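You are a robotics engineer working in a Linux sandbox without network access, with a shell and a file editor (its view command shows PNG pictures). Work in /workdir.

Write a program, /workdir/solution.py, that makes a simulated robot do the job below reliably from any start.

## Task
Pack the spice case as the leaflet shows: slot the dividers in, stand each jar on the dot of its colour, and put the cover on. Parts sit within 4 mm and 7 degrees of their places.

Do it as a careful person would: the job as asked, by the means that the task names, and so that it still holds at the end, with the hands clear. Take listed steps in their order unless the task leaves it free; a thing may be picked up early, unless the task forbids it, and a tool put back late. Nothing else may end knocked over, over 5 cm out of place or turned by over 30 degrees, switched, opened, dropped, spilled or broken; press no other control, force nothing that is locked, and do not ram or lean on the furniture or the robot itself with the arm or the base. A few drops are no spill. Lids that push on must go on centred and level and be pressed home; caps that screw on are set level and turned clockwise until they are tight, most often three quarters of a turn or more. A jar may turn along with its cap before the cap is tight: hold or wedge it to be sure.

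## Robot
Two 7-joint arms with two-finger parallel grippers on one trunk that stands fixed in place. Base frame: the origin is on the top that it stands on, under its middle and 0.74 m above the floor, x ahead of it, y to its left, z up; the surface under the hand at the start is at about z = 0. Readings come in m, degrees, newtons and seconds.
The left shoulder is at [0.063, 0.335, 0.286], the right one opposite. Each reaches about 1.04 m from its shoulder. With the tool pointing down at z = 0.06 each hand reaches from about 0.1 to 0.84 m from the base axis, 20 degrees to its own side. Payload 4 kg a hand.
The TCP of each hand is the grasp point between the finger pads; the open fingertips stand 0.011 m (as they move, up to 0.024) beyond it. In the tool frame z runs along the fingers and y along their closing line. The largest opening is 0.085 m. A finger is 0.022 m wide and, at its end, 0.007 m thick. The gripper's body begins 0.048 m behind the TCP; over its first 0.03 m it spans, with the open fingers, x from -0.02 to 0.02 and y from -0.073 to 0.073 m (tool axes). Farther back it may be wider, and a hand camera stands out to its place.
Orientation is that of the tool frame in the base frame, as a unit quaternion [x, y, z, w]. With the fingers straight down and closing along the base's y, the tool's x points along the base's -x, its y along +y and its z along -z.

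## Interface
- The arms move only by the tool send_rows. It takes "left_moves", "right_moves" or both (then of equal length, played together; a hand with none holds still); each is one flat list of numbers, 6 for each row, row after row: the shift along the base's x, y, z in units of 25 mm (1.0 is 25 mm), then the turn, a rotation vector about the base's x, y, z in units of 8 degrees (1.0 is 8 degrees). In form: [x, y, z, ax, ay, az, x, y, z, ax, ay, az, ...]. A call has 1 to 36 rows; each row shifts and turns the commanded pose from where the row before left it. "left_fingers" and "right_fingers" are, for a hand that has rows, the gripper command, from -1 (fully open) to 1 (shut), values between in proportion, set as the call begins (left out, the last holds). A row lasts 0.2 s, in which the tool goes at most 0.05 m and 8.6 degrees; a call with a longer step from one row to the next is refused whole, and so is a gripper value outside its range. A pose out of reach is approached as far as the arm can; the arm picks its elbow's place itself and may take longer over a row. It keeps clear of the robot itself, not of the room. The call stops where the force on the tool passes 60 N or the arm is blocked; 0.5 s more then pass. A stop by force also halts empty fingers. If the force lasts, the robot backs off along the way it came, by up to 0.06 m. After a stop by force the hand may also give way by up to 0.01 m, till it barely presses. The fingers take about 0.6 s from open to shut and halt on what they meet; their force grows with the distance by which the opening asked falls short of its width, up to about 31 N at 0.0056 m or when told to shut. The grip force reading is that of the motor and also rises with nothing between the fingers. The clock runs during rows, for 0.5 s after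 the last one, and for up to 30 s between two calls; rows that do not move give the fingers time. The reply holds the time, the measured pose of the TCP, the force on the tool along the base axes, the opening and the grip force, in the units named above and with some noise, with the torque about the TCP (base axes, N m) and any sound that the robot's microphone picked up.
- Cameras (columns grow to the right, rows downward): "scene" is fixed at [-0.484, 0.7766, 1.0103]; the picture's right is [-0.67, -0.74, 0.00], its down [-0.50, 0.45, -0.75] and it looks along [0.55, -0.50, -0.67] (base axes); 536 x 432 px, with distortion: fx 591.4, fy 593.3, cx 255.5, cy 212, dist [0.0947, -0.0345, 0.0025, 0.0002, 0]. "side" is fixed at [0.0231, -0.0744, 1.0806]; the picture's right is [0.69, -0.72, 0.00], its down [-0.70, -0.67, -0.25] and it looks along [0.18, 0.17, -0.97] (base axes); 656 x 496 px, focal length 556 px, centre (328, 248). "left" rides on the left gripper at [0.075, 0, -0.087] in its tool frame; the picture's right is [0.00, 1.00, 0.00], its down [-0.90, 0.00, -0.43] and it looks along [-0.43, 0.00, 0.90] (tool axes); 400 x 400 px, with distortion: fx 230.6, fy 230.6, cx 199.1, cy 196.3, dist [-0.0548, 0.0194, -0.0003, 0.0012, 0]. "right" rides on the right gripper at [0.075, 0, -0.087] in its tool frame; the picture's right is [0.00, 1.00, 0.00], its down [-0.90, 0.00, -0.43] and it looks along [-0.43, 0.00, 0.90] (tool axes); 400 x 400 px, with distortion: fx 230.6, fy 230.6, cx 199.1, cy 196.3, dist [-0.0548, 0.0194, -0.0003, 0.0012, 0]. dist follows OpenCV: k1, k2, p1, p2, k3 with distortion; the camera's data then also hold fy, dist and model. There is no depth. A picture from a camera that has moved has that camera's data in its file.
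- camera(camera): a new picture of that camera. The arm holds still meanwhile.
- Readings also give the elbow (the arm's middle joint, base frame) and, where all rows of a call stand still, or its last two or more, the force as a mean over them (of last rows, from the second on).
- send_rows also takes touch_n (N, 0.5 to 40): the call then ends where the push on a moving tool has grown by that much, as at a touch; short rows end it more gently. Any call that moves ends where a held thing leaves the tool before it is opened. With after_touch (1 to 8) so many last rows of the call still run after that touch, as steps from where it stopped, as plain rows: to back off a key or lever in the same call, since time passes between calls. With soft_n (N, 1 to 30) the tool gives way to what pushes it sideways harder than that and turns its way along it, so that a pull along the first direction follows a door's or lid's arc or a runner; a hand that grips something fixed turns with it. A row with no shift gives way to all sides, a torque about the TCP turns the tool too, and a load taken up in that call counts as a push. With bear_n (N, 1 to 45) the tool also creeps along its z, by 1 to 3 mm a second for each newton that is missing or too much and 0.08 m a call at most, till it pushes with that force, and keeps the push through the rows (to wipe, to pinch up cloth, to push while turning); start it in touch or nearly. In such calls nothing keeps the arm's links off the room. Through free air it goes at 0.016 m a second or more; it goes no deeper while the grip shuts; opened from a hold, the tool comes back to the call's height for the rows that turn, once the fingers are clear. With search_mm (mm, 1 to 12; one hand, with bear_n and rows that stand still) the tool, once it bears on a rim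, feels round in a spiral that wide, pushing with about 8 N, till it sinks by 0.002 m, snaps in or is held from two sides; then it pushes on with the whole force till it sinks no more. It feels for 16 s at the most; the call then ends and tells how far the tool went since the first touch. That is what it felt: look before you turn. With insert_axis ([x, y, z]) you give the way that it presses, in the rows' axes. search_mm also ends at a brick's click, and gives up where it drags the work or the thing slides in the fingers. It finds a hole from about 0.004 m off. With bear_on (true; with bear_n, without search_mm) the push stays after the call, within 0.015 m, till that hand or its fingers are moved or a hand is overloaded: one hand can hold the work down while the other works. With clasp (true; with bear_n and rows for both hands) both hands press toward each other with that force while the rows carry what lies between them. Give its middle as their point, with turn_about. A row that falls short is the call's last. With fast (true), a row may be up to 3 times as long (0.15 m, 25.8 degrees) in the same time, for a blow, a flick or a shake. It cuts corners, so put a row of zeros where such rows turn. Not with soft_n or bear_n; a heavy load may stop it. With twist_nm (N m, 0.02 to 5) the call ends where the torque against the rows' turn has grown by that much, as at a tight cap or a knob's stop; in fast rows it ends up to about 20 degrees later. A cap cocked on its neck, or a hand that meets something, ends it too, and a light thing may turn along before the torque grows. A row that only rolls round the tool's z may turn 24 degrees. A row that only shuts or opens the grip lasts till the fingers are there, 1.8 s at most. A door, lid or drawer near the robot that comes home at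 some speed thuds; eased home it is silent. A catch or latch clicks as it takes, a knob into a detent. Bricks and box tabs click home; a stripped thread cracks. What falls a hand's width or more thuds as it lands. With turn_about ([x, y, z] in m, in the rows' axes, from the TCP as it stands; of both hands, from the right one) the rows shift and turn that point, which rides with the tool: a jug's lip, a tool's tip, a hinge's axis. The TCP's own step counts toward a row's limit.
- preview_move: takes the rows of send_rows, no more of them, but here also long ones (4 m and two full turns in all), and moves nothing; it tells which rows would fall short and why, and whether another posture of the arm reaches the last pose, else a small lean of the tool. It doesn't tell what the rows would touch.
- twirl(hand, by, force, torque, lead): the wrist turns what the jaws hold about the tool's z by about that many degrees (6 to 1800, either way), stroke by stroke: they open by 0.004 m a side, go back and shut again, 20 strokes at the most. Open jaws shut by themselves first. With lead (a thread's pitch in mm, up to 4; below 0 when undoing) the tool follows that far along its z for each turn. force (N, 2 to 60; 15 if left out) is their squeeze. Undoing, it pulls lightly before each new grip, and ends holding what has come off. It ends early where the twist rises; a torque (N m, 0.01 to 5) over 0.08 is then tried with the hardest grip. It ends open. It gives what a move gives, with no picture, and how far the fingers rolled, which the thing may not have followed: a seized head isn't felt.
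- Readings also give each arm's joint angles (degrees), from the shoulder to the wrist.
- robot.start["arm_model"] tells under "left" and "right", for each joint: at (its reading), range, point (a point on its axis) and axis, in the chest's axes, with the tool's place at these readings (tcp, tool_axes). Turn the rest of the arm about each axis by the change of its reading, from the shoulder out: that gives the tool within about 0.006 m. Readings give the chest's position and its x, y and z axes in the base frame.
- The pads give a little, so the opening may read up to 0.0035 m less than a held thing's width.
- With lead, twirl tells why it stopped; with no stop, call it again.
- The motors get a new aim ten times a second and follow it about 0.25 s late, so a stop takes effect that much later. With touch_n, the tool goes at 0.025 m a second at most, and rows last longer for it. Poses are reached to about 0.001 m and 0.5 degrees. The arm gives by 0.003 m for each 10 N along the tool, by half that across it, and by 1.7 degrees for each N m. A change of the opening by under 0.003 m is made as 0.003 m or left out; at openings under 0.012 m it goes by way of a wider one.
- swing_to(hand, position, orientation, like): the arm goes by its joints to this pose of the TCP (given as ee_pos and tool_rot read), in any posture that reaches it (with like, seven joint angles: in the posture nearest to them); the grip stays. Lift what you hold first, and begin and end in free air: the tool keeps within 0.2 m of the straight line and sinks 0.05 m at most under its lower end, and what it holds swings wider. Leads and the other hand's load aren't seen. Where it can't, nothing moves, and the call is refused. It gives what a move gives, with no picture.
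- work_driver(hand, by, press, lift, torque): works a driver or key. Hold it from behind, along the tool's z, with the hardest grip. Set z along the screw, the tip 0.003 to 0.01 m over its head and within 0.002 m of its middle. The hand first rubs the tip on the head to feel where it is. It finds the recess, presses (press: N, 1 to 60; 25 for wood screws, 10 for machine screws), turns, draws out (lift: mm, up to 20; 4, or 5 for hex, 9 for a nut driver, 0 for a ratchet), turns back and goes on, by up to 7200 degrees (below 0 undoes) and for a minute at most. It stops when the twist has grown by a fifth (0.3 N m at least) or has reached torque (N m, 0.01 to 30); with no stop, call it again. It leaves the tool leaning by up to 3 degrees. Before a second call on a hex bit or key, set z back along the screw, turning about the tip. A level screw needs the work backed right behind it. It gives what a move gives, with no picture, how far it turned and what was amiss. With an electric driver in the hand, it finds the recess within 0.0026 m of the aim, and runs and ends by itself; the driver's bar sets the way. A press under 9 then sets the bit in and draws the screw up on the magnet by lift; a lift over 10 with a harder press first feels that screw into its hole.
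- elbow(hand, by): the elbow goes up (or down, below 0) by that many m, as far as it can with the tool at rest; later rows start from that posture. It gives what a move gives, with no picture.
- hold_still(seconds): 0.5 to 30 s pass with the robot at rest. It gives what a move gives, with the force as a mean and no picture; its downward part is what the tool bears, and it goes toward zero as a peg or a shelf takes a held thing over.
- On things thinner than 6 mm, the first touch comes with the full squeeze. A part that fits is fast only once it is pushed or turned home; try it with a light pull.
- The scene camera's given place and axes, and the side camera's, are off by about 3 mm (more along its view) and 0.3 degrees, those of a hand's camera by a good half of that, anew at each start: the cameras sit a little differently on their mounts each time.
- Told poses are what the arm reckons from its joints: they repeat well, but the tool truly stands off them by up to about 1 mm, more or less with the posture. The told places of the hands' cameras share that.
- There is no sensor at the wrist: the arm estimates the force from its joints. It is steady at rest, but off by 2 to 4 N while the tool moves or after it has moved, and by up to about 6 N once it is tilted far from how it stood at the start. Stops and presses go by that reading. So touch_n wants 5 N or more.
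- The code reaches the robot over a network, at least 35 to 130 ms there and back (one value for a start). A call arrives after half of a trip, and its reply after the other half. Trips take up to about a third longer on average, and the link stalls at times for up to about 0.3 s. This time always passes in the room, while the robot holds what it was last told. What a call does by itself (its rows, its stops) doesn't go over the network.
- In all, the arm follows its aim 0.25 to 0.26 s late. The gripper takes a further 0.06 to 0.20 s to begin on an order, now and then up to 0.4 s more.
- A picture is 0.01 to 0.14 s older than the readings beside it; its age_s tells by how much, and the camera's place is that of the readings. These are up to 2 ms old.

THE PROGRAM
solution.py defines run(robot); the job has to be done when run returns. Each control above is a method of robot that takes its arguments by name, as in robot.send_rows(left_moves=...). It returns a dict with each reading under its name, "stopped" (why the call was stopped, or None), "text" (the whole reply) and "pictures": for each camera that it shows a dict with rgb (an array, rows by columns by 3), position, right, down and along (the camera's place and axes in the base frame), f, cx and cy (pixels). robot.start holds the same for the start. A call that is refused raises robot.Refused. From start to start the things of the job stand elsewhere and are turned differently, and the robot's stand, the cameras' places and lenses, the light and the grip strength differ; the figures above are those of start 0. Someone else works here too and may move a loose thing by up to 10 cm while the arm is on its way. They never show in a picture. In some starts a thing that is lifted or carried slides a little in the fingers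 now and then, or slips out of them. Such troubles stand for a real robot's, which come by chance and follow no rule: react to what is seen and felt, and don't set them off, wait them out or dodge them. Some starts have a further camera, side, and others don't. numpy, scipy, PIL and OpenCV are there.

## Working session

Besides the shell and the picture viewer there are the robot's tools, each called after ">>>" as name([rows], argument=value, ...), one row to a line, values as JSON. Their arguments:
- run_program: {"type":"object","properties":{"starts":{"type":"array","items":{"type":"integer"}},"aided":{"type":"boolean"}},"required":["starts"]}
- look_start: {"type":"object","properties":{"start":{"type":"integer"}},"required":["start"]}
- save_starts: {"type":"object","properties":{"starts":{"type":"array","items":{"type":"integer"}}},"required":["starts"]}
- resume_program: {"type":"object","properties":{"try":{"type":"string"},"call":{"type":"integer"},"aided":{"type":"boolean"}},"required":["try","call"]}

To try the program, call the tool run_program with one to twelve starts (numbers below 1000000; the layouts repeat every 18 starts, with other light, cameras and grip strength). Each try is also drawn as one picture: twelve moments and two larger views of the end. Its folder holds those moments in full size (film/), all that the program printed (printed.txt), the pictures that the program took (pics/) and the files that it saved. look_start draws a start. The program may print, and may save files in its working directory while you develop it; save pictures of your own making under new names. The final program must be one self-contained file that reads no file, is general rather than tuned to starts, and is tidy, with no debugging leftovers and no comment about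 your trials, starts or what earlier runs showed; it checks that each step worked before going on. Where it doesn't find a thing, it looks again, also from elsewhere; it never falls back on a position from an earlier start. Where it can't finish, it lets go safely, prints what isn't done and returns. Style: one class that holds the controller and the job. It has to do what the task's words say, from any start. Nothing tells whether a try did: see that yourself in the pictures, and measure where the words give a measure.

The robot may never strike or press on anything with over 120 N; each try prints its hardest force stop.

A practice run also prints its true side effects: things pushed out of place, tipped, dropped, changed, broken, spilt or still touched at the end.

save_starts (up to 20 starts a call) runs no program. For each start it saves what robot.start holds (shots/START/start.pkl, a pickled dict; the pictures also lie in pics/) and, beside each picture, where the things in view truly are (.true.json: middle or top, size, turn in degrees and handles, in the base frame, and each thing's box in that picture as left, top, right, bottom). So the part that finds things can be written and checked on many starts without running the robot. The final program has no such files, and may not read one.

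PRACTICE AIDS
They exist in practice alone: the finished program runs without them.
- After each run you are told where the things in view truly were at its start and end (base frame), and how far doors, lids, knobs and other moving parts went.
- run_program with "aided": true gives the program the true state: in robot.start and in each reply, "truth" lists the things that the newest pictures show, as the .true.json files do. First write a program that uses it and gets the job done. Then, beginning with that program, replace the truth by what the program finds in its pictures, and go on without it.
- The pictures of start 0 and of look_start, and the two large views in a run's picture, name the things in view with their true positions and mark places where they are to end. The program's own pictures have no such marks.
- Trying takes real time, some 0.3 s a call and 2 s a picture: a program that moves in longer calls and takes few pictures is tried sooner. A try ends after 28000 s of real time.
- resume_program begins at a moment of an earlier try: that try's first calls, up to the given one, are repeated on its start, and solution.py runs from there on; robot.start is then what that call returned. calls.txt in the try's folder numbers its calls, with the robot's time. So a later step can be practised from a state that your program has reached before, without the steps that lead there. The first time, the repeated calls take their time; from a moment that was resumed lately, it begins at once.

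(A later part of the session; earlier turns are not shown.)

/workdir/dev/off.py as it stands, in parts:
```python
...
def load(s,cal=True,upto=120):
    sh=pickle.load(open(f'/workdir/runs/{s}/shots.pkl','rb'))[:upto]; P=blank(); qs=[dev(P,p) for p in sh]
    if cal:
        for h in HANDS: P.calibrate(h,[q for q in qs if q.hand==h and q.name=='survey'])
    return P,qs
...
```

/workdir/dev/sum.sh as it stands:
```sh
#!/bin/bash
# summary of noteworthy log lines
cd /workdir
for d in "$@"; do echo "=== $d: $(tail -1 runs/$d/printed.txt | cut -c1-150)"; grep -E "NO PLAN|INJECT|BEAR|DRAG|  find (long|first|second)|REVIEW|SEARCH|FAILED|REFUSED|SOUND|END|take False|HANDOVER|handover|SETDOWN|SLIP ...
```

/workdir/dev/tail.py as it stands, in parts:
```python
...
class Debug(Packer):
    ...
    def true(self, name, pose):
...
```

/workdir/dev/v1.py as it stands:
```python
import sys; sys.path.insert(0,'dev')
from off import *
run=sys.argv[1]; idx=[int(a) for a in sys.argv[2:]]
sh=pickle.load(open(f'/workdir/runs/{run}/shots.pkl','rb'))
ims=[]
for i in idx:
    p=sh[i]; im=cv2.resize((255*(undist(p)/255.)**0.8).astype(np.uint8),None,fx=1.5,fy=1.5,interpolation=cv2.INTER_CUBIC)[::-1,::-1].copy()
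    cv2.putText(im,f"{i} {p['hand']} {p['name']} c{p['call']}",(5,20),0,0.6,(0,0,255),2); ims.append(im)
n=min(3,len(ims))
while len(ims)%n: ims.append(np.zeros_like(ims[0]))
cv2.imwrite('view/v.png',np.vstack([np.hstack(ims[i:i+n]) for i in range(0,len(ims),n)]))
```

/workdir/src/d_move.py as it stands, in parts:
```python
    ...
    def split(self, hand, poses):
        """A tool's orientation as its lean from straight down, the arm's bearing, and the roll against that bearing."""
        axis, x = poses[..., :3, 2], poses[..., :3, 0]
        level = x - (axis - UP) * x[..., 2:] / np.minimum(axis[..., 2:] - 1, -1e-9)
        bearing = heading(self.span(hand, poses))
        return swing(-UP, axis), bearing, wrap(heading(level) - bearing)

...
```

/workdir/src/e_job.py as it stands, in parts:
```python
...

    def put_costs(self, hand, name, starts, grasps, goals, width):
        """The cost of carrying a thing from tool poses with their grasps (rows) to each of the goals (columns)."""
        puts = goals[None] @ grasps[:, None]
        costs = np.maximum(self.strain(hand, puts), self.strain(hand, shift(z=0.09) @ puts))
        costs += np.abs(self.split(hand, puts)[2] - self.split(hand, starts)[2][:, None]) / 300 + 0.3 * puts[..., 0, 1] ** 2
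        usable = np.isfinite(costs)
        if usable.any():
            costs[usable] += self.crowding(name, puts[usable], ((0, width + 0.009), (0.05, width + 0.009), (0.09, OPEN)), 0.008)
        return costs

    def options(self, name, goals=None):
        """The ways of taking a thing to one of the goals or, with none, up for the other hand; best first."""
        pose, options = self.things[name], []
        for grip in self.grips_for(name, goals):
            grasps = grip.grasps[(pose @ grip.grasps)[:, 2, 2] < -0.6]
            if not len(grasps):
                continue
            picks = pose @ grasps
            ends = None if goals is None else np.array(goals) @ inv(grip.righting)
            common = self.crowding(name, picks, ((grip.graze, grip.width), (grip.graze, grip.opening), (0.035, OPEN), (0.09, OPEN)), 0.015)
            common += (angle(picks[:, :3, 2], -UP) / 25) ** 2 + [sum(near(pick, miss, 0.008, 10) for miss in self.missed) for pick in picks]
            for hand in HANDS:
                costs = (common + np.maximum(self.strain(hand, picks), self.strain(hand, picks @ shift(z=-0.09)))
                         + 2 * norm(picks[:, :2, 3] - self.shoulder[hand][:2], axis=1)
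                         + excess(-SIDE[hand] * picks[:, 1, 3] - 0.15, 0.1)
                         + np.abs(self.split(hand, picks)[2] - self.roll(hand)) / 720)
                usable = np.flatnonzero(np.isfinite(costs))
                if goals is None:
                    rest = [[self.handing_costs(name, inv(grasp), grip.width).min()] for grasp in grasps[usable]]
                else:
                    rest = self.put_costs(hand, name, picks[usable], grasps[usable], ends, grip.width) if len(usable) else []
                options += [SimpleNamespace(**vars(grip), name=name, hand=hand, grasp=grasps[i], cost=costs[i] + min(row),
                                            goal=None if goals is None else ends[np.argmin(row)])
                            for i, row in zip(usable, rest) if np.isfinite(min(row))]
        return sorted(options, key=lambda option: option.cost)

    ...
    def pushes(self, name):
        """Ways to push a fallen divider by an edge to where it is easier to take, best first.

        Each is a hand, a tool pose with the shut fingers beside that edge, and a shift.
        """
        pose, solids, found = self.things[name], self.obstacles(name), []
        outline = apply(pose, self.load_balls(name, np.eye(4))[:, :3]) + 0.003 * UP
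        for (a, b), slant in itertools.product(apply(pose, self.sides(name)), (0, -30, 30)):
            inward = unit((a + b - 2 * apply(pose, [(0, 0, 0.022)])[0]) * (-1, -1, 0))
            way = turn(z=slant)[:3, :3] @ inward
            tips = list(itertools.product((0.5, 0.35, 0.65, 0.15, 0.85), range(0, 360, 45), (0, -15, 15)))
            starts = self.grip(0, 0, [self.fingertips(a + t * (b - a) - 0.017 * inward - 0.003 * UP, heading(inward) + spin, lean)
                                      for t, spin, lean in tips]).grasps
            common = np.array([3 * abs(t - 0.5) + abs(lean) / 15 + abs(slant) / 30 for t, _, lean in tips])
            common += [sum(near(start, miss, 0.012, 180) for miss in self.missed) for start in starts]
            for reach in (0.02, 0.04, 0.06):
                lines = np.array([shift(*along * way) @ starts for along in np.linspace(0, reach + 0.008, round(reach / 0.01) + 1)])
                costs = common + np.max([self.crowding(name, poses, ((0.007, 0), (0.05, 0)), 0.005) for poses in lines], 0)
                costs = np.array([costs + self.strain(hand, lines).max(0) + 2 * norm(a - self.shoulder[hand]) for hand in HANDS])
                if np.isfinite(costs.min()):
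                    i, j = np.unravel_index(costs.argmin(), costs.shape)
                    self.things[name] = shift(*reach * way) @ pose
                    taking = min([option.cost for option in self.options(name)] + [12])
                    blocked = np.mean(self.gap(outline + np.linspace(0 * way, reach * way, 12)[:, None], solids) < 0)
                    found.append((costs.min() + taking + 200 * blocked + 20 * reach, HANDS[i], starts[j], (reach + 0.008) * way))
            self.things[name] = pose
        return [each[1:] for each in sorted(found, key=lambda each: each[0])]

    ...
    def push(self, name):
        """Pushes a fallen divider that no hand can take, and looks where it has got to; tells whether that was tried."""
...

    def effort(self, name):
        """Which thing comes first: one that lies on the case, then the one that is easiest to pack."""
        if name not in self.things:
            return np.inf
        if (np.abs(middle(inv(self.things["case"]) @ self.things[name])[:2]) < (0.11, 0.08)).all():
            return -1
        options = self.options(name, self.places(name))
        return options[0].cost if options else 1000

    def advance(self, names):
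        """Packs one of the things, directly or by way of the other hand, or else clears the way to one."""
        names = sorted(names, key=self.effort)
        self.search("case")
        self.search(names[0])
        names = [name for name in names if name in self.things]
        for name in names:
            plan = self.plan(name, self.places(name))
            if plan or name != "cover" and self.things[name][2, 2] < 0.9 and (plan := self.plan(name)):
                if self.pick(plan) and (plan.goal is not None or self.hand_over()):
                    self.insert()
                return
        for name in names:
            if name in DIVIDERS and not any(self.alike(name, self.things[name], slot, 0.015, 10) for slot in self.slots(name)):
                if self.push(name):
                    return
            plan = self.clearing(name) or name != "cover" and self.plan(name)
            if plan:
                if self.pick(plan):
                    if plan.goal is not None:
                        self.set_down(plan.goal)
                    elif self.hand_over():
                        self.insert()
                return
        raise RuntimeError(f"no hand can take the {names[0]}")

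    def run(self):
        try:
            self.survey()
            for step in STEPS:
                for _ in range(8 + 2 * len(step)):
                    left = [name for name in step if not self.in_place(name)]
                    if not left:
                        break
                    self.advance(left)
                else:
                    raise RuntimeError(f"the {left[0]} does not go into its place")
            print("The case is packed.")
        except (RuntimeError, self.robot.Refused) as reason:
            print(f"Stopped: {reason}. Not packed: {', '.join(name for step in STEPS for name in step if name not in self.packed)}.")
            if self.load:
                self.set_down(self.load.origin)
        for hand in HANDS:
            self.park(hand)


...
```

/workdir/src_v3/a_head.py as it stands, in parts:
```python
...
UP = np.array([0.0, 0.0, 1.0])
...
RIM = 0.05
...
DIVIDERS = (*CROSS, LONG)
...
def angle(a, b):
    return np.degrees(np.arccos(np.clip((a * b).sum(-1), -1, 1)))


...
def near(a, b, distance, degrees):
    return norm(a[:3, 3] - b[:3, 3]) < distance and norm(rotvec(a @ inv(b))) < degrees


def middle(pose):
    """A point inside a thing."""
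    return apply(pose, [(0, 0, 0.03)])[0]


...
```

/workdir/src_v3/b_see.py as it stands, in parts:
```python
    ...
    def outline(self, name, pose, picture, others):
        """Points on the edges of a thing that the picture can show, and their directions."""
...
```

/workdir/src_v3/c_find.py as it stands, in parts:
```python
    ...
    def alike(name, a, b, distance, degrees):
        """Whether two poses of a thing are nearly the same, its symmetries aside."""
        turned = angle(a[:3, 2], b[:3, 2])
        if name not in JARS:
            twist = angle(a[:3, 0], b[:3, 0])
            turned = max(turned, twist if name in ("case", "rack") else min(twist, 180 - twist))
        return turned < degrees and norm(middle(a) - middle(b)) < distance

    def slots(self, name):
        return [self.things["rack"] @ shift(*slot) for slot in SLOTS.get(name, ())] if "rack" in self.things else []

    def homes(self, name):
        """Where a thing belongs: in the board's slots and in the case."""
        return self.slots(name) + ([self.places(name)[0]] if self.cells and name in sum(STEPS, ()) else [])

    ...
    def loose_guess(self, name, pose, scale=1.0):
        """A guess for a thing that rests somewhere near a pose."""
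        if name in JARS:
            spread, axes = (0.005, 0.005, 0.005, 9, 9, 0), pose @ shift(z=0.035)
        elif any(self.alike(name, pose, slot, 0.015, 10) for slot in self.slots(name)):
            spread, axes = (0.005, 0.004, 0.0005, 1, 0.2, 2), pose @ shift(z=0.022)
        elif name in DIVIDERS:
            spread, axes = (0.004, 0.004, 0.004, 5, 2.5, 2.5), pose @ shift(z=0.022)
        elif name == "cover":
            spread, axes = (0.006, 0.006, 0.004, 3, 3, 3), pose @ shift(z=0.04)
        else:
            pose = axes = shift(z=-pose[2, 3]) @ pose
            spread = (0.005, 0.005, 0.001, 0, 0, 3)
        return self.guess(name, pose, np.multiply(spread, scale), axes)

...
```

```bash
cd /workdir; python - <<'E'
p='src/e_job.py'; s=open(p).read()
def rep(a,b):
    global s
    assert s.count(a)==1,(s.count(a),a)
    s=s.replace(a,b)
rep('''            common += (angle(picks[:, :3, 2], -UP) / 25) ** 2 + [sum(near(pick, miss, 0.008, 10) for miss in self.missed) for pick in picks]
''','''            common += (angle(picks[:, :3, 2], -UP) / 25) ** 2 + self.reluctance(picks)
''')
rep('''            common += [sum(near(start, miss, 0.012, 180) for miss in self.missed) for start in starts]
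''','''            common += self.reluctance(starts)
''')
rep('''    def put_costs(self''','''    def reluctance(self, poses):
        """A cost for tool poses like those that have been tried in vain; none is tried more than twice."""
        tries = np.zeros(len(poses))
        for miss in self.missed:
            tries += ((norm(poses[:, :3, 3] - miss[:3, 3], axis=1) < 0.008) & (angle(poses[:, :3, 2], miss[:3, 2]) < 10)
                      & (np.abs(poses[:, :3, 1] @ miss[:3, 1]) > 0.95))
        return np.where(tries < 2, 2 * tries, np.inf)

    def put_costs(self''')
rep('''        if (np.abs(middle(inv(self.things["case"]) @ self.things[name])[:2]) < (0.11, 0.08)).all():
            return -1
''','''        if self.over_case(name, 0.02):
            return -1
''')
rep('''    def effort(self, name):''','''    def over_case(self, name, margin):
        """Whether a thing's middle is within a margin of the case's outline."""
        return (np.abs(middle(inv(self.things["case"]) @ self.things[name])[:2]) - margin < (0.0875, 0.059)).all()

    def effort(self, name):''')
rep('''            if name in DIVIDERS and not any(self.alike(name, self.things[name], slot, 0.015, 10) for slot in self.slots(name)):
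                if self.push(name):
                    return
''','''            sunk = self.over_case(name, 0) and middle(self.things[name])[2] < RIM - 0.01
            if name in DIVIDERS and not sunk and not self.in_slot(name, self.things[name]) and self.push(name):
                return
''')
rep("for _ in range(8 + 2 * len(step)):","for _ in range(10 + 2 * len(step)):")
open(p,'w').write(s)
p='src/c_find.py'; s=open(p).read()
rep('''    def homes(self''','''    def in_slot(self, name, pose):
        return any(self.alike(name, pose, slot, 0.015, 10) for slot in self.slots(name))

    def homes(self''')
rep('''        elif any(self.alike(name, pose, slot, 0.015, 10) for slot in self.slots(name)):''','''        elif self.in_slot(name, pose):''')
open(p,'w').write(s)
E
sed -i 's/^INJECT = .*/INJECT = ()/; s/^UPTO = .*/UPTO = 5/' dev/tail.py; dev/build.sh; N=25 dev/sum.sh 017_start101 017_start95
```

```text
1727 solution.py
=== 017_start101: The case is packed.
 38   90 INJECT long divider 13 16 [0.3  0.2  0.15]
 40   92   TRAVEL FAILED left [0.3  0.17 0.11] [0.3  0.2  0.15] [17.0, 15.8, -6.1, 122.3, -6.0, 51.3, -33.4]
 40   92 SLIPPED long divider [0.3  0.2  0.15]
 43   98 REVIEW long divider [0.3  0.19 0.14]
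 71  138   find long divider (0.297 0.192 0.027 t6 y-165) err [ 1.6 -7.9  0.8] tilt 11 yaw -0.3
 71  138   truth long divider [0.295, 0.2, 0.026] 11 -165.0
 90  173 REVIEW case [0.3  0.17 0.03]
111  213   truth spice case [0.296, 0.155, 0.025] 0 26.0
111  213   truth spice case cover [0.476, 0.451, 0.045] 6 92.0
111  213   truth spice case leaflet [0.601, 0.111, 0.133] 0 -89.0
111  213   TRAVEL FAILED left [0.3  0.16 0.11] [0.36 0.45 0.3 ] [-3.1, 2.8, 20.0, 105.1, -0.9, 72.3, -36.6]
147  271 INJECT second cross divider 19 26 [0.27 0.2  0.15]
149  273   TRAVEL FAILED left [0.28 0.12 0.11] [0.27 0.2  0.15] [20.2, 11.0, -15.9, 129.0, 6.8, 47.2, -13.8]
149  273 SLIPPED second cross divider [0.27 0.2  0.15]
152  279 REVIEW second cross divider [0.25 0.21 0.13]
180  319   find second cross divider (0.263 0.249 0.007 t79 y-179) err [-0.3 -1.3  0.8] tilt 78 yaw +0.0
180  319   truth cross divider [0.263, 0.25, 0.006] 78 -179.0
180  319   truth cross divider [0.219, 0.336, 0.031] 0 -87.0
193  355 INJECT first cross divider 0 10 [0.22 0.3  0.11]
195  357   TRAVEL FAILED left [0.34 0.14 0.11] [0.22 0.3  0.11] [59.9, 22.3, 17.2, 141.1, 20.2, 41.6, -154.2]
195  357 SLIPPED first cross divider [0.22 0.3  0.11]
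198  363 REVIEW first cross divider [0.22 0.33 0.09]
227  402   find first cross divider (0.243 0.336 0.019 t110 y-85) err [-0.3 -1.5 -0.7] tilt 115 yaw +0.5
227  402   truth cross divider [0.262, 0.25, 0.006] 78 -179.0
227  402   truth cross divider [0.243, 0.337, 0.02] 115 -86.0
=== 017_start95: The case is packed.
 39  102 INJECT long divider 22 22 [0.36 0.12 0.1 ]
 41  104   TRAVEL FAILED left [0.36 0.12 0.1 ] [0.36 0.12 0.1 ] [22.6, 29.4, -17.1, 112.5, 11.9, 45.9, -3.2]
 41  104 SLIPPED long divider [0.36 0.12 0.1 ]
 44  110 REVIEW long divider [0.36 0.12 0.09]
 72  152   find long divider (0.356 0.124 0.025 t5 y137) err [-1.2 -1.3 -0.5] tilt 0 yaw -0.3
 72  152   truth long divider [0.357, 0.125, 0.026] 0 137.0
 92  196 REVIEW case [0.36 0.12 0.03]
114  243   find first cross divider False
114  243   find second cross divider False
114  243   truth spice case [0.37, 0.107, 0.025] 0 -44.0
114  243   truth spice case cover [0.401, 0.441, 0.047] 0 -90.0
114  243   truth spice case leaflet [0.605, 0.12, 0.133] 0 -90.0
114  243   TRAVEL FAILED left [0.37 0.11 0.1 ] [0.36 0.45 0.3 ] [-2.3, 2.7, 21.2, 105.2, -1.3, 72.3, -36.3]
149  323 INJECT first cross divider 9 17 [0.33 0.29 0.15]
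150  324   SOUND heard: thud
151  325   TRAVEL FAILED left [0.41 0.1  0.1 ] [0.33 0.29 0.15] [13.6, 10.7, 13.4, 128.9, -11.1, 43.4, -58.4]
151  325 SLIPPED first cross divider [0.33 0.29 0.15]
154  331 REVIEW first cross divider [0.32 0.27 0.14]
183  372   find first cross divider (0.343 0.255 0.007 t92 y59) err [ 0.7  0.1 -1.3] tilt 93 yaw +0.1
183  372   truth cross divider [0.342, 0.255, 0.008] 93 -121.0
183  372   truth cross divider [0.241, 0.348, 0.031] 0 -90.0
194  402 INJECT second cross divider 7 12 [0.32 0.24 0.15]
195  403   SOUND heard: thud
196  404   TRAVEL FAILED left [0.37 0.15 0.11] [0.32 0.24 0.15] [-18.7, 18.8, -20.7, 124.0, -17.7, 49.8, 128.6]
196  404 SLIPPED second cross divider [0.32 0.24 0.15]
```

>>> run_program(starts=[113,115,116,119,120,122], aided=true)

```text
start 113: the program ran to its end; ended at 868 s after 567 calls; force stops 0; side effects: sack truck is still touched; picture: runs/018_start113/film.png
truly, at the start (base frame, m): spice case middle [0.356, 0.125, 0.025], turned -43.0 degrees; long divider middle [0.311, 0.415, 0.031], turned -90.0 degrees; cross divider middle [0.242, 0.484, 0.031], turned -90.0 degrees; cross divider middle [0.241, 0.348, 0.031], turned -90.0 degrees; turmeric jar middle [0.337, -0.271, 0.044], turned 104.0 degrees; paprika jar middle [0.43, -0.379, 0.035], turned -137.0 degrees; mint jar middle [0.268, -0.136, 0.044], turned -157.0 degrees; salt jar middle [0.405, -0.132, 0.044], turned -133.0 degrees; pepper jar middle [0.062, -0.182, 0.035], turned -9.0 degrees; sumac jar middle [0.513, -0.208, 0.035], turned 117.0 degrees; spice case cover middle [0.414, 0.414, 0.047], turned -90.0 degrees; jar board middle [0.341, -0.196, 0.005], turned -90.0 degrees; spice case leaflet middle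 [0.605, 0.12, 0.133], turned -90.0 degrees; divider board middle [0.346, 0.415, 0.013], turned -90.0 degrees
truly, at the end (base frame, m): spice case middle [0.356, 0.12, 0.025], turned -39.0 degrees; long divider middle [0.357, 0.12, 0.026], turned 141.0 degrees; cross divider middle [0.378, 0.102, 0.026], turned -129.0 degrees; cross divider middle [0.335, 0.138, 0.026], turned -135.0 degrees; turmeric jar middle [0.329, 0.178, 0.039], turned 155.0 degrees; paprika jar middle [0.376, 0.142, 0.039], turned -71.0 degrees; mint jar middle [0.418, 0.106, 0.039], turned -152.0 degrees; salt jar middle [0.293, 0.134, 0.039], turned -97.0 degrees; pepper jar middle [0.338, 0.098, 0.039], turned -79.0 degrees; sumac jar middle [0.382, 0.062, 0.039], turned 153.0 degrees; spice case cover middle [0.356, 0.119, 0.065], turned 141.0 degrees; divider board middle [0.345, 0.415, 0.013], turned -91.0 degrees; teal t-shirt middle [0.363, 0.704, 0.04], its own corners (two of the hem, then the upper outer ends) [[0.424, 0.73, 0.005], [0.373, 0.683, 0.005], [0.257, 0.716, 0.005], [0.339, 0.744, 0.005]], the middle of its top edge [0.348, 0.723, 0.083], 17% lying open; clothes basket middle [0.345, 0.692, 0.045], turned -90.0 degrees; jar board middle [0.341, -0.196, 0.005], turned -90.0 degrees
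The case is packed.

start 115: the program ran to its end; ended at 961 s after 576 calls; force stops 0; side effects: none; picture: runs/018_start115/film.png
truly, at the start (base frame, m): spice case middle [0.371, 0.054, 0.025], turned 86.0 degrees; long divider middle [0.305, 0.315, 0.031], turned -95.0 degrees; cross divider middle [0.242, 0.389, 0.031], turned -95.0 degrees; cross divider middle [0.23, 0.254, 0.031], turned -95.0 degrees; turmeric jar middle [0.417, -0.157, 0.044], turned 91.0 degrees; paprika jar middle [0.196, -0.04, 0.035], turned 170.0 degrees; mint jar middle [0.253, -0.226, 0.044], turned -22.0 degrees; salt jar middle [0.557, -0.443, 0.035], turned 73.0 degrees; pepper jar middle [0.188, -0.304, 0.04], turned 107.0 degrees; sumac jar middle [0.258, -0.475, 0.035], turned 77.0 degrees; spice case cover middle [0.453, 0.328, 0.047], turned 170.0 degrees; spice case leaflet middle [0.605, 0.02, 0.133], turned -90.0 degrees; jar board middle [0.345, -0.27, 0.005], turned -90.0 degrees; divider board middle [0.34, 0.312, 0.013], turned -95.0 degrees
truly, at the end (base frame, m): spice case middle [0.371, 0.054, 0.025], turned 86.0 degrees; cross divider middle [0.372, 0.082, 0.026], turned 176.0 degrees; cross divider middle [0.369, 0.026, 0.026], turned -4.0 degrees; turmeric jar middle [0.339, -0.002, 0.039], turned 86.0 degrees; mint jar middle [0.346, 0.113, 0.039], turned 4.0 degrees; salt jar middle [0.395, -0.004, 0.039], turned 129.0 degrees; pepper jar middle [0.399, 0.052, 0.039], turned -107.0 degrees; sumac jar middle [0.403, 0.11, 0.039], turned 179.0 degrees; spice case cover middle [0.371, 0.054, 0.065], turned 86.0 degrees; teal t-shirt middle [0.364, 0.604, 0.04], its own corners (two of the hem, then the upper outer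 ends) [[0.424, 0.63, 0.005], [0.373, 0.583, 0.005], [0.257, 0.616, 0.005], [0.339, 0.644, 0.005]], the middle of its top edge [0.348, 0.623, 0.083], 17% lying open; clothes basket middle [0.345, 0.592, 0.045], turned -90.0 degrees; divider board middle [0.338, 0.312, 0.013], turned -95.0 degrees; jar board middle [0.345, -0.27, 0.005], turned -90.0 degrees
The case is packed.

start 116: the program ran to its end; ended at 543 s after 345 calls; force stops 0; side effects: none; picture: runs/018_start116/film.png
truly, at the start (base frame, m): spice case middle [0.328, -0.068, 0.025], turned 127.0 degrees; long divider middle [0.309, 0.222, 0.031], turned -93.0 degrees; cross divider middle [0.243, 0.293, 0.031], turned -93.0 degrees; cross divider middle [0.236, 0.158, 0.031], turned -93.0 degrees; turmeric jar middle [0.234, -0.465, 0.044], turned 93.0 degrees; paprika jar middle [0.392, -0.471, 0.044], turned 99.0 degrees; mint jar middle [0.103, -0.182, 0.035], turned -133.0 degrees; salt jar middle [0.242, -0.309, 0.044], turned 101.0 degrees; pepper jar middle [0.337, -0.231, 0.04], turned 174.0 degrees; sumac jar middle [0.138, -0.482, 0.039], turned -33.0 degrees; spice case cover middle [0.46, 0.266, 0.047], turned 2.0 degrees; spice case leaflet middle [0.605, -0.08, 0.133], turned -90.0 degrees; jar board middle [0.293, -0.392, 0.005], turned -83.0 degrees; divider board middle [0.344, 0.22, 0.013], turned -93.0 degrees
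truly, at the end (base frame, m): spice case middle [0.328, -0.069, 0.025], turned 127.0 degrees; long divider middle [0.328, -0.068, 0.026], turned -53.0 degrees; cross divider middle [0.345, -0.091, 0.026], turned -143.0 degrees; cross divider middle [0.311, -0.045, 0.026], turned -143.0 degrees; turmeric jar middle [0.339, -0.131, 0.039], turned 174.0 degrees; paprika jar middle [0.305, -0.086, 0.039], turned 166.0 degrees; mint jar middle [0.27, -0.039, 0.039], turned 174.0 degrees; salt jar middle [0.385, -0.097, 0.039], turned 122.0 degrees; pepper jar middle [0.35, -0.052, 0.039], turned -135.0 degrees; sumac jar middle [0.316, -0.005, 0.039], turned 5.0 degrees; spice case cover middle [0.328, -0.069, 0.065], turned -54.0 degrees; teal t-shirt middle [0.364, 0.504, 0.04], its own corners (two of the hem, then the upper outer ends) [[0.424, 0.53, 0.005], [0.373, 0.483, 0.005], [0.257, 0.516, 0.005], [0.339, 0.544, 0.005]], the middle of its top edge [0.348, 0.523, 0.083], 17% lying open; clothes basket middle [0.345, 0.492, 0.045], turned -90.0 degrees; jar board middle [0.293, -0.392, 0.005], turned -83.0 degrees; divider board middle [0.344, 0.22, 0.013], turned -93.0 degrees
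The case is packed.

start 119: the program ran to its end; ended at 982 s after 545 calls; force stops 0; side effects: none; picture: runs/018_start119/film.png
truly, at the start (base frame, m): spice case middle [0.297, 0.177, 0.025], turned 7.0 degrees; long divider middle [0.286, 0.408, 0.031], turned -87.0 degrees; cross divider middle [0.212, 0.472, 0.031], turned -87.0 degrees; cross divider middle [0.22, 0.336, 0.031], turned -87.0 degrees; turmeric jar middle [0.399, -0.297, 0.044], turned 102.0 degrees; paprika jar middle [0.477, -0.211, 0.044], turned 8.0 degrees; mint jar middle [0.316, -0.39, 0.035], turned -55.0 degrees; salt jar middle [0.255, -0.06, 0.044], turned 24.0 degrees; pepper jar middle [0.369, -0.043, 0.044], turned -133.0 degrees; sumac jar middle [0.351, 0.04, 0.035], turned 162.0 degrees; spice case cover middle [0.477, 0.451, 0.045], turned 92.0 degrees; spice case leaflet middle [0.602, 0.111, 0.133], turned -89.0 degrees; jar board middle [0.345, -0.17, 0.005], turned -90.0 degrees; divider board middle [0.321, 0.41, 0.013], turned -87.0 degrees
truly, at the end (base frame, m): spice case middle [0.297, 0.177, 0.025], turned 6.0 degrees; long divider middle [0.298, 0.178, 0.026], turned -173.0 degrees; cross divider middle [0.326, 0.181, 0.026], turned 97.0 degrees; cross divider middle [0.27, 0.174, 0.026], turned -83.0 degrees; turmeric jar middle [0.238, 0.198, 0.039], turned 169.0 degrees; paprika jar middle [0.295, 0.206, 0.039], turned 60.0 degrees; mint jar middle [0.35, 0.212, 0.039], turned 11.0 degrees; salt jar middle [0.246, 0.142, 0.039], turned 137.0 degrees; pepper jar middle [0.301, 0.149, 0.039], turned -114.0 degrees; sumac jar middle [0.356, 0.156, 0.039], turned 172.0 degrees; spice case cover middle [0.299, 0.177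, 0.065], turned 6.0 degrees; divider board middle [0.32, 0.41, 0.013], turned -87.0 degrees; teal t-shirt middle [0.364, 0.704, 0.04], its own corners (two of the hem, then the upper outer ends) [[0.424, 0.73, 0.005], [0.373, 0.683, 0.005], [0.257, 0.716, 0.005], [0.339, 0.744, 0.005]], the middle of its top edge [0.348, 0.723, 0.083], 17% lying open; clothes basket middle [0.345, 0.692, 0.045], turned -90.0 degrees; jar board middle [0.345, -0.17, 0.005], turned -90.0 degrees
The case is packed.

start 120: the program ran to its end; ended at 537 s after 346 calls; force stops 0; side effects: none; picture: runs/018_start120/film.png
truly, at the start (base frame, m): spice case middle [0.303, 0.034, 0.025], turned 5.0 degrees; long divider middle [0.316, 0.317, 0.031], turned -90.0 degrees; cross divider middle [0.246, 0.385, 0.031], turned -90.0 degrees; cross divider middle [0.246, 0.249, 0.031], turned -90.0 degrees; turmeric jar middle [0.47, -0.425, 0.04], turned 176.0 degrees; paprika jar middle [0.219, -0.482, 0.035], turned 54.0 degrees; mint jar middle [0.401, -0.11, 0.039], turned -3.0 degrees; salt jar middle [0.28, -0.246, 0.044], turned 22.0 degrees; pepper jar middle [0.262, -0.101, 0.035], turned 91.0 degrees; sumac jar middle [0.087, -0.065, 0.035], turned -7.0 degrees; spice case cover middle [0.466, 0.367, 0.047], turned 0.0 degrees; spice case leaflet middle [0.605, 0.02, 0.133], turned -90.0 degrees; jar board middle [0.345, -0.27, 0.005], turned -90.0 degrees; divider board middle [0.351, 0.317, 0.013], turned -90.0 degrees
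truly, at the end (base frame, m): spice case middle [0.303, 0.033, 0.025], turned 5.0 degrees; long divider middle [0.303, 0.033, 0.026], turned -175.0 degrees; cross divider middle [0.331, 0.036, 0.026], turned 94.0 degrees; cross divider middle [0.274, 0.031, 0.026], turned -85.0 degrees; turmeric jar middle [0.243, 0.057, 0.039], turned -90.0 degrees; paprika jar middle [0.3, 0.062, 0.039], turned 164.0 degrees; mint jar middle [0.357, 0.066, 0.039], turned 31.0 degrees; salt jar middle [0.247, 0.001, 0.039], turned 57.0 degrees; pepper jar middle [0.305, 0.005, 0.039], turned 96.0 degrees; sumac jar middle [0.363, 0.011, 0.039], turned -2.0 degrees; spice case cover middle [0.302, 0.033, 0.065], turned 5.0 degrees; teal t-shirt middle [0.364, 0.604, 0.04], its own corners (two of the hem, then the upper outer ends) [[0.424, 0.63, 0.005], [0.373, 0.583, 0.005], [0.257, 0.616, 0.005], [0.339, 0.644, 0.005]], the middle of its top edge [0.348, 0.623, 0.083], 17% lying open; clothes basket middle [0.345, 0.592, 0.045], turned -90.0 degrees; divider board middle [0.35, 0.317, 0.013], turned -90.0 degrees; jar board middle [0.345, -0.27, 0.005], turned -90.0 degrees
The case is packed.

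start 122: the program ran to its end; ended at 533 s after 341 calls; force stops 0; side effects: none; picture: runs/018_start122/film.png
truly, at the start (base frame, m): spice case middle [0.364, -0.051, 0.025], turned -172.0 degrees; long divider middle [0.301, 0.223, 0.031], turned -89.0 degrees; cross divider middle [0.23, 0.289, 0.031], turned -89.0 degrees; cross divider middle [0.233, 0.153, 0.031], turned -89.0 degrees; turmeric jar middle [0.272, -0.191, 0.035], turned -174.0 degrees; paprika jar middle [0.289, -0.533, 0.044], turned -40.0 degrees; mint jar middle [0.246, -0.365, 0.044], turned 86.0 degrees; salt jar middle [0.412, -0.515, 0.044], turned 67.0 degrees; pepper jar middle [0.363, -0.293, 0.044], turned -144.0 degrees; sumac jar middle [0.205, -0.534, 0.044], turned 173.0 degrees; spice case cover middle [0.487, 0.267, 0.046], turned -16.0 degrees; spice case leaflet middle [0.604, -0.081, 0.133], turned -90.0 degrees; divider board middle [0.336, 0.224, 0.013], turned -89.0 degrees; jar board middle [0.337, -0.407, 0.005], turned -91.0 degrees
truly, at the end (base frame, m): spice case middle [0.365, -0.052, 0.025], turned -172.0 degrees; long divider middle [0.365, -0.053, 0.026], turned -172.0 degrees; cross divider middle [0.337, -0.056, 0.026], turned -82.0 degrees; cross divider middle [0.393, -0.049, 0.026], turned -82.0 degrees; turmeric jar middle [0.426, -0.073, 0.039], turned -166.0 degrees; paprika jar middle [0.369, -0.081, 0.039], turned 43.0 degrees; mint jar middle [0.313, -0.088, 0.039], turned 139.0 degrees; salt jar middle [0.418, -0.017, 0.039], turned 135.0 degrees; pepper jar middle [0.361, -0.025, 0.039], turned -106.0 degrees; sumac jar middle [0.305, -0.032, 0.039], turned -90.0 degrees; spice case cover middle [0.365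, -0.053, 0.065], turned 7.0 degrees; teal t-shirt middle [0.364, 0.504, 0.04], its own corners (two of the hem, then the upper outer ends) [[0.424, 0.53, 0.005], [0.373, 0.483, 0.005], [0.257, 0.516, 0.005], [0.339, 0.544, 0.005]], the middle of its top edge [0.348, 0.523, 0.083], 17% lying open; clothes basket middle [0.345, 0.492, 0.045], turned -90.0 degrees; jar board middle [0.337, -0.407, 0.005], turned -91.0 degrees; divider board middle [0.337, 0.224, 0.013], turned -89.0 degrees
The case is packed.
```

```bash
cd /workdir; N=45 dev/sum.sh 018_start113 018_start115 018_start119; grep -h swing runs/018_start113/log.txt | cut -c1-150 | tail -12
```

```text
=== 018_start113: The case is packed.
218  360 NO PLAN paprika 24
226  374   take False width 0.0848 [1.0, 14.0, 3.3, 112.9, 9.1, 51.7, -102.5]
226  374 REVIEW paprika [ 0.43 -0.39  0.08]
254  412   truth paprika jar [0.43, -0.379, 0.035] 0 -137.0
277  472   lower 0 7 FAILED
285  482   stop: stopped in row 6 (right hand): touch 9
287  482   lower 0 9 FAILED
295  491   stop: stopped in row 6 (right hand): touch 9
297  491   lower 0.0012 9 FAILED
304  500   stop: stopped in row 6 (right hand): touch 9
306  500   lower -0.0012 9 FAILED
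314  510   stop: stopped in row 6 (right hand): touch 12
316  510   lower 0.0024 12 FAILED
324  519   stop: stopped in row 7 (right hand): touch 12
326  519   lower -0.0024 12 FAILED
328  523 SETDOWN paprika
337  538 REVIEW None [ 0.43 -0.38  0.03]
389  633   lower 0 7 FAILED
397  643   stop: stopped in row 6 (right hand): touch 9
399  643   lower 0 9 FAILED
407  652   stop: stopped in row 6 (right hand): touch 9
409  652   lower 0.0012 9 FAILED
417  662   stop: stopped in row 6 (right hand): touch 9
419  662   lower -0.0012 9 FAILED
427  671   stop: stopped in row 7 (right hand): touch 12
429  671   lower 0.0024 12 FAILED
567  868 END ALL real 1068 cpu 194 MB 432 pics 174
=== 018_start115: The case is packed.
105  184   stop: stopped in row 6 (left hand): the held thing left the tool; the commanded pose is now the measured one touch None
105  184 SLIPPED second cross divider [0.23 0.23 0.11]
108  190 REVIEW second cross divider [0.23 0.25 0.09]
136  233   find second cross divider (0.227 0.251 0.030 t0 y-94) err [-0.8 -0.2 -0.7] tilt 0 yaw +0.6
136  233   truth cross divider [0.372, 0.082, 0.026] 0 176.0
136  233   truth cross divider [0.228, 0.251, 0.031] 0 -95.0
150  257   stop: stopped in row 6 (left hand): the held thing left the tool; the commanded pose is now the measured one touch None
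150  257 SLIPPED second cross divider [0.23 0.22 0.11]
153  263 REVIEW second cross divider [0.23 0.25 0.09]
181  305   find second cross divider (0.227 0.248 0.030 t0 y-94) err [-0.1  0.3 -0.6] tilt 0 yaw -0.3
181  305   truth cross divider [0.372, 0.082, 0.026] 0 176.0
181  305   truth cross divider [0.227, 0.248, 0.031] 0 -94.0
322  542   stop: stopped in row 7 (right hand): the held thing left the tool; the commanded pose is now the measured one touch Non
322  542 SLIPPED sumac [ 0.26 -0.48  0.13]
325  548 REVIEW sumac [ 0.26 -0.47  0.08]
353  590   truth sumac jar [0.263, -0.47, 0.035] 0 77.0
367  618   stop: stopped in row 6 (right hand): the held thing left the tool; the commanded pose is now the measured one touch Non
367  618 SLIPPED sumac [ 0.26 -0.47  0.12]
370  625 REVIEW sumac [ 0.26 -0.47  0.08]
399  668   truth sumac jar [0.263, -0.469, 0.035] 0 78.0
413  696   stop: stopped in row 8 (right hand): the held thing left the tool; the commanded pose is now the measured one touch Non
413  696 SLIPPED sumac [ 0.26 -0.47  0.12]
416  703 REVIEW sumac [ 0.26 -0.47  0.08]
444  744   truth sumac jar [0.26, -0.467, 0.035] 0 77.0
576  961 END ALL real 994 cpu 142 MB 443 pics 163
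=== 018_start119: The case is packed.
123  220   stop: stopped in row 1 (left hand): the arm was blocked (arm near the other arm); the commanded pose is now the meas to
126  222   TRAVEL FAILED right [ 0.36 -0.45  0.3 ] [0.17 0.16 0.21] [73.3, 47.8, -51.1, 88.9, 69.7, 95.3, 40.0]
233  406   stop: stopped in row 9 (right hand): the held thing left the tool; the commanded pose is now the measured one touch Non
233  406   TRAVEL FAILED right [0.24 0.14 0.16] [0.24 0.14 0.17] [54.4, 36.0, -22.8, 85.0, 14.5, 62.4, -103.0]
233  406 SLIPPED salt [0.24 0.14 0.17]
236  412 REVIEW salt [0.24 0.14 0.13]
265  464   truth salt jar [0.251, 0.021, 0.025] 90 0.0
272  497   take False width 0.0852 [67.3, 24.8, 31.6, 106.8, -16.3, 52.8, 1.9]
272  497 REVIEW sumac [0.35 0.04 0.03]
301  545   truth sumac jar [0.443, 0.045, 0.035] 0 166.0
316  590   stop: stopped in row 8 (right hand): the held thing left the tool; the commanded pose is now the measured one touch Non
316  590 SLIPPED pepper [ 0.37 -0.04  0.13]
319  596 REVIEW pepper [ 0.37 -0.04  0.09]
347  640   truth pepper jar [0.376, -0.042, 0.044] 0 -135.0
408  751 NO PLAN salt 24
420  771 HANDOVER salt
422  774   stop: stopped in row 5 (left hand): the held thing left the tool; the commanded pose is now the measured one touch None
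422  774 SLIPPED salt [0.26 0.   0.16]
425  780 REVIEW salt [ 0.26 -0.01  0.15]
454  829   truth salt jar [0.24, 0.065, 0.025] 90 15.0
454  829   handover False
454  829 NO PLAN salt 24
470  871 HANDOVER salt
492  907   handover True
545  982 END ALL real 1073 cpu 166 MB 469 pics 152
  5   14   swing left [-68.3, 33.4, -107.0, 101.8, 31.8, 89.2, 137.7] [-24.7, 3.4, -2.6, 104.5, 0.0, 72.2, -38.0]
  6   25   swing right [17.7, 0.3, 2.8, 101.9, 0.1, 77.7, 165.1] [-11.6, 2.9, 11.2, 104.9, -0.8, 72.2, -36.7]
```

View /workdir/runs/018_start113/film.png

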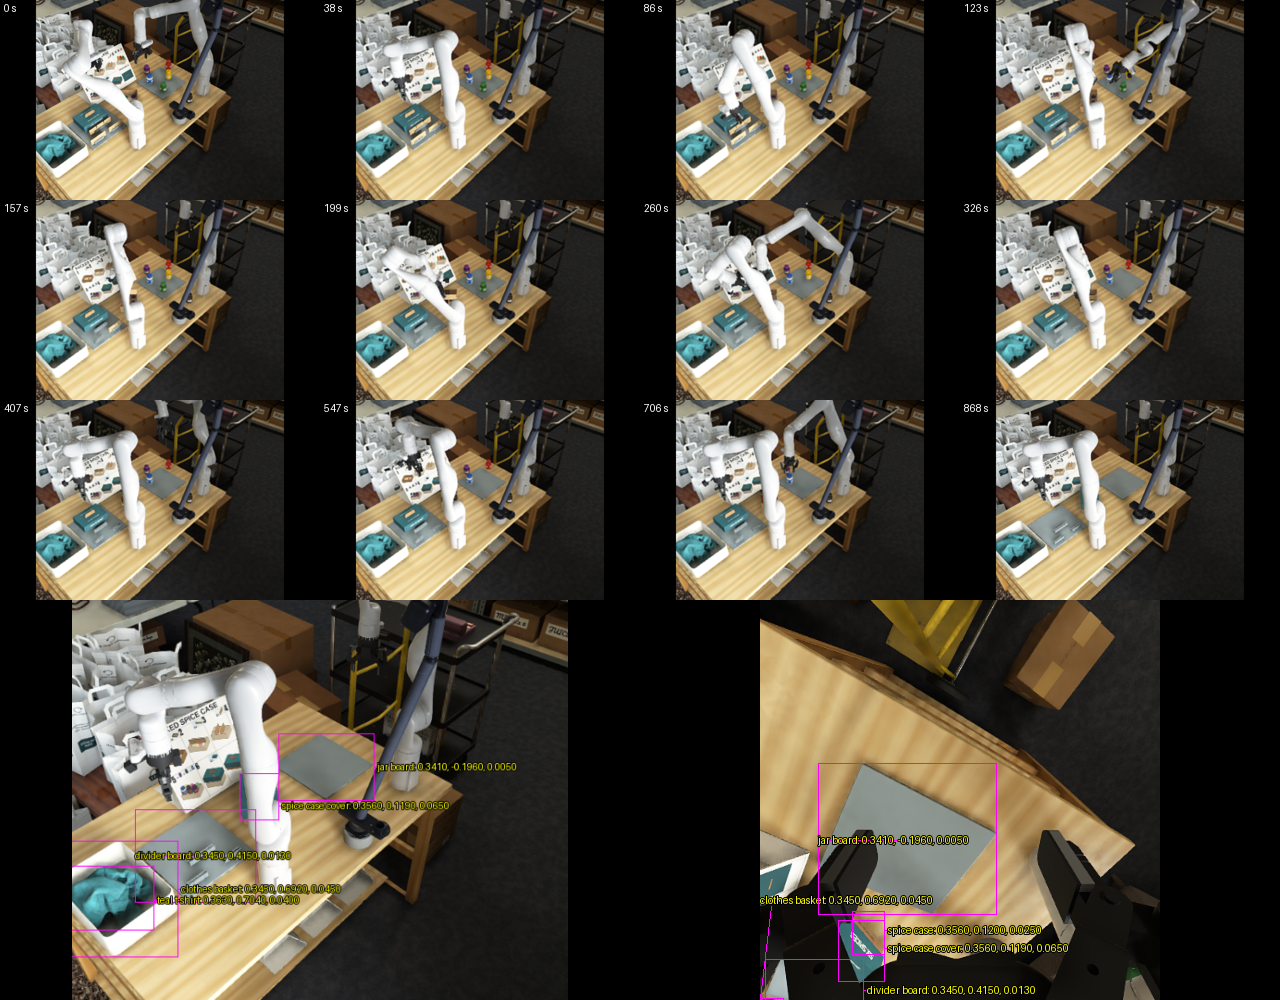

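```bash
cd /workdir; grep -l -i "sack" shots/*/pics/*.true.json | wc -l; python - <<'E'
import json,glob,collections
seen=collections.defaultdict(set)
for f in glob.glob('shots/*/pics/*.true.json'):
    d=json.load(open(f)); ts=d if isinstance(d,list) else d.get('things',d)
    for t in ts: seen[t['name']].add(f.split('/')[1])
print({k:len(v) for k,v in seen.items()})
import pickle
for r in ('018_start113','018_start119','017_start95'):
    sh=pickle.load(open(f'runs/{r}/shots.pkl','rb'))
    print(r,{t['name'] for p in sh for t in p['truth']})
    print([(p['call'],p['state']['right_force'],p['state']['right_ee_pos']) for p in sh[:4]], sh[-1]['state']['right_force'],sh[-1]['state']['right_ee_pos'],sh[-1]['state']['right_elbow'])
E
ls runs/018_start113 runs/018_start113/film; cat runs/018_start113/printed.txt | tail -5 | cut -c1-300; python dev/v1.py 018_start113 3 4 5 6 7 2
```

```text
0
{'spice case': 38, 'long divider': 38, 'cross divider': 38, 'turmeric jar': 38, 'paprika jar': 38, 'mint jar': 38, 'salt jar': 38, 'pepper jar': 38, 'sumac jar': 38, 'spice case cover': 38, 'spice case leaflet': 38, 'jar board': 37, 'divider board': 37, 'teal t-shirt': 12, 'clothes basket': 11}
018_start113 {'spice case cover', 'divider board', 'cross divider', 'spice case leaflet', 'mint jar', 'paprika jar', 'pepper jar', 'sumac jar', 'teal t-shirt', 'jar board', 'salt jar', 'long divider', 'clothes basket', 'turmeric jar', 'spice case'}
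[(8, [0.4, -0.3, 0.5], [0.3597, -0.4497, 0.2999]), (10, [0.5, -0.3, 0.5], [0.3597, -0.4498, 0.2999]), (12, [0.4, -0.4, 0.5], [0.3598, -0.4496, 0.2999]), (14, [0.4, -0.4, 0.5], [0.3597, -0.4498, 0.3])] [-1.2, -2.0, 1.2] [0.3223, -0.0291, 0.2572] [0.0689, -0.3349, 0.7071]
018_start119 {'spice case cover', 'divider board', 'cross divider', 'spice case leaflet', 'mint jar', 'paprika jar', 'pepper jar', 'sumac jar', 'teal t-shirt', 'jar board', 'salt jar', 'long divider', 'clothes basket', 'pot board', 'turmeric jar', 'spice case'}
[(8, [-0.2, -1.7, -0.7], [0.3599, -0.4494, 0.3001]), (10, [-0.2, -1.7, -0.7], [0.3599, -0.4494, 0.3001]), (12, [-0.2, -1.7, -0.6], [0.36, -0.4493, 0.3001]), (14, [-0.2, -1.7, -0.6], [0.3599, -0.4494, 0.3001])] [0.1, -1.0, -0.3] [0.3783, 0.0502, 0.2591] [0.2439, -0.2418, 0.6539]
017_start95 {'spice case cover', 'divider board', 'cross divider', 'spice case leaflet', 'mint jar', 'paprika jar', 'pepper jar', 'sumac jar', 'teal t-shirt', 'jar board', 'salt jar', 'long divider', 'clothes basket', 'turmeric jar', 'spice case'}
[(8, [-0.6, 2.0, 0.9], [0.3601, -0.4496, 0.2999]), (10, [-0.4, 2.1, 0.7], [0.3601, -0.4498, 0.2999]), (12, [-0.5, 1.9, 0.9], [0.3602, -0.4496, 0.2999]), (14, [-0.5, 2.0, 0.7], [0.3601, -0.4497, 0.2999])] [-1.8, -1.3, -0.9] [0.4073, 0.1023, 0.1383] [0.333, -0.1801, 0.5691]
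runs/018_start113:
calls.txt
film
film.png
log.txt
pics
printed.txt
shots.pkl
solution.py

runs/018_start113/film:
00_0s.png
01_38s.png
02_86s.png
03_123s.png
04_157s.png
05_199s.png
06_260s.png
07_326s.png
08_407s.png
09_547s.png
10_706s.png
11_868s.png
The case is packed.
```

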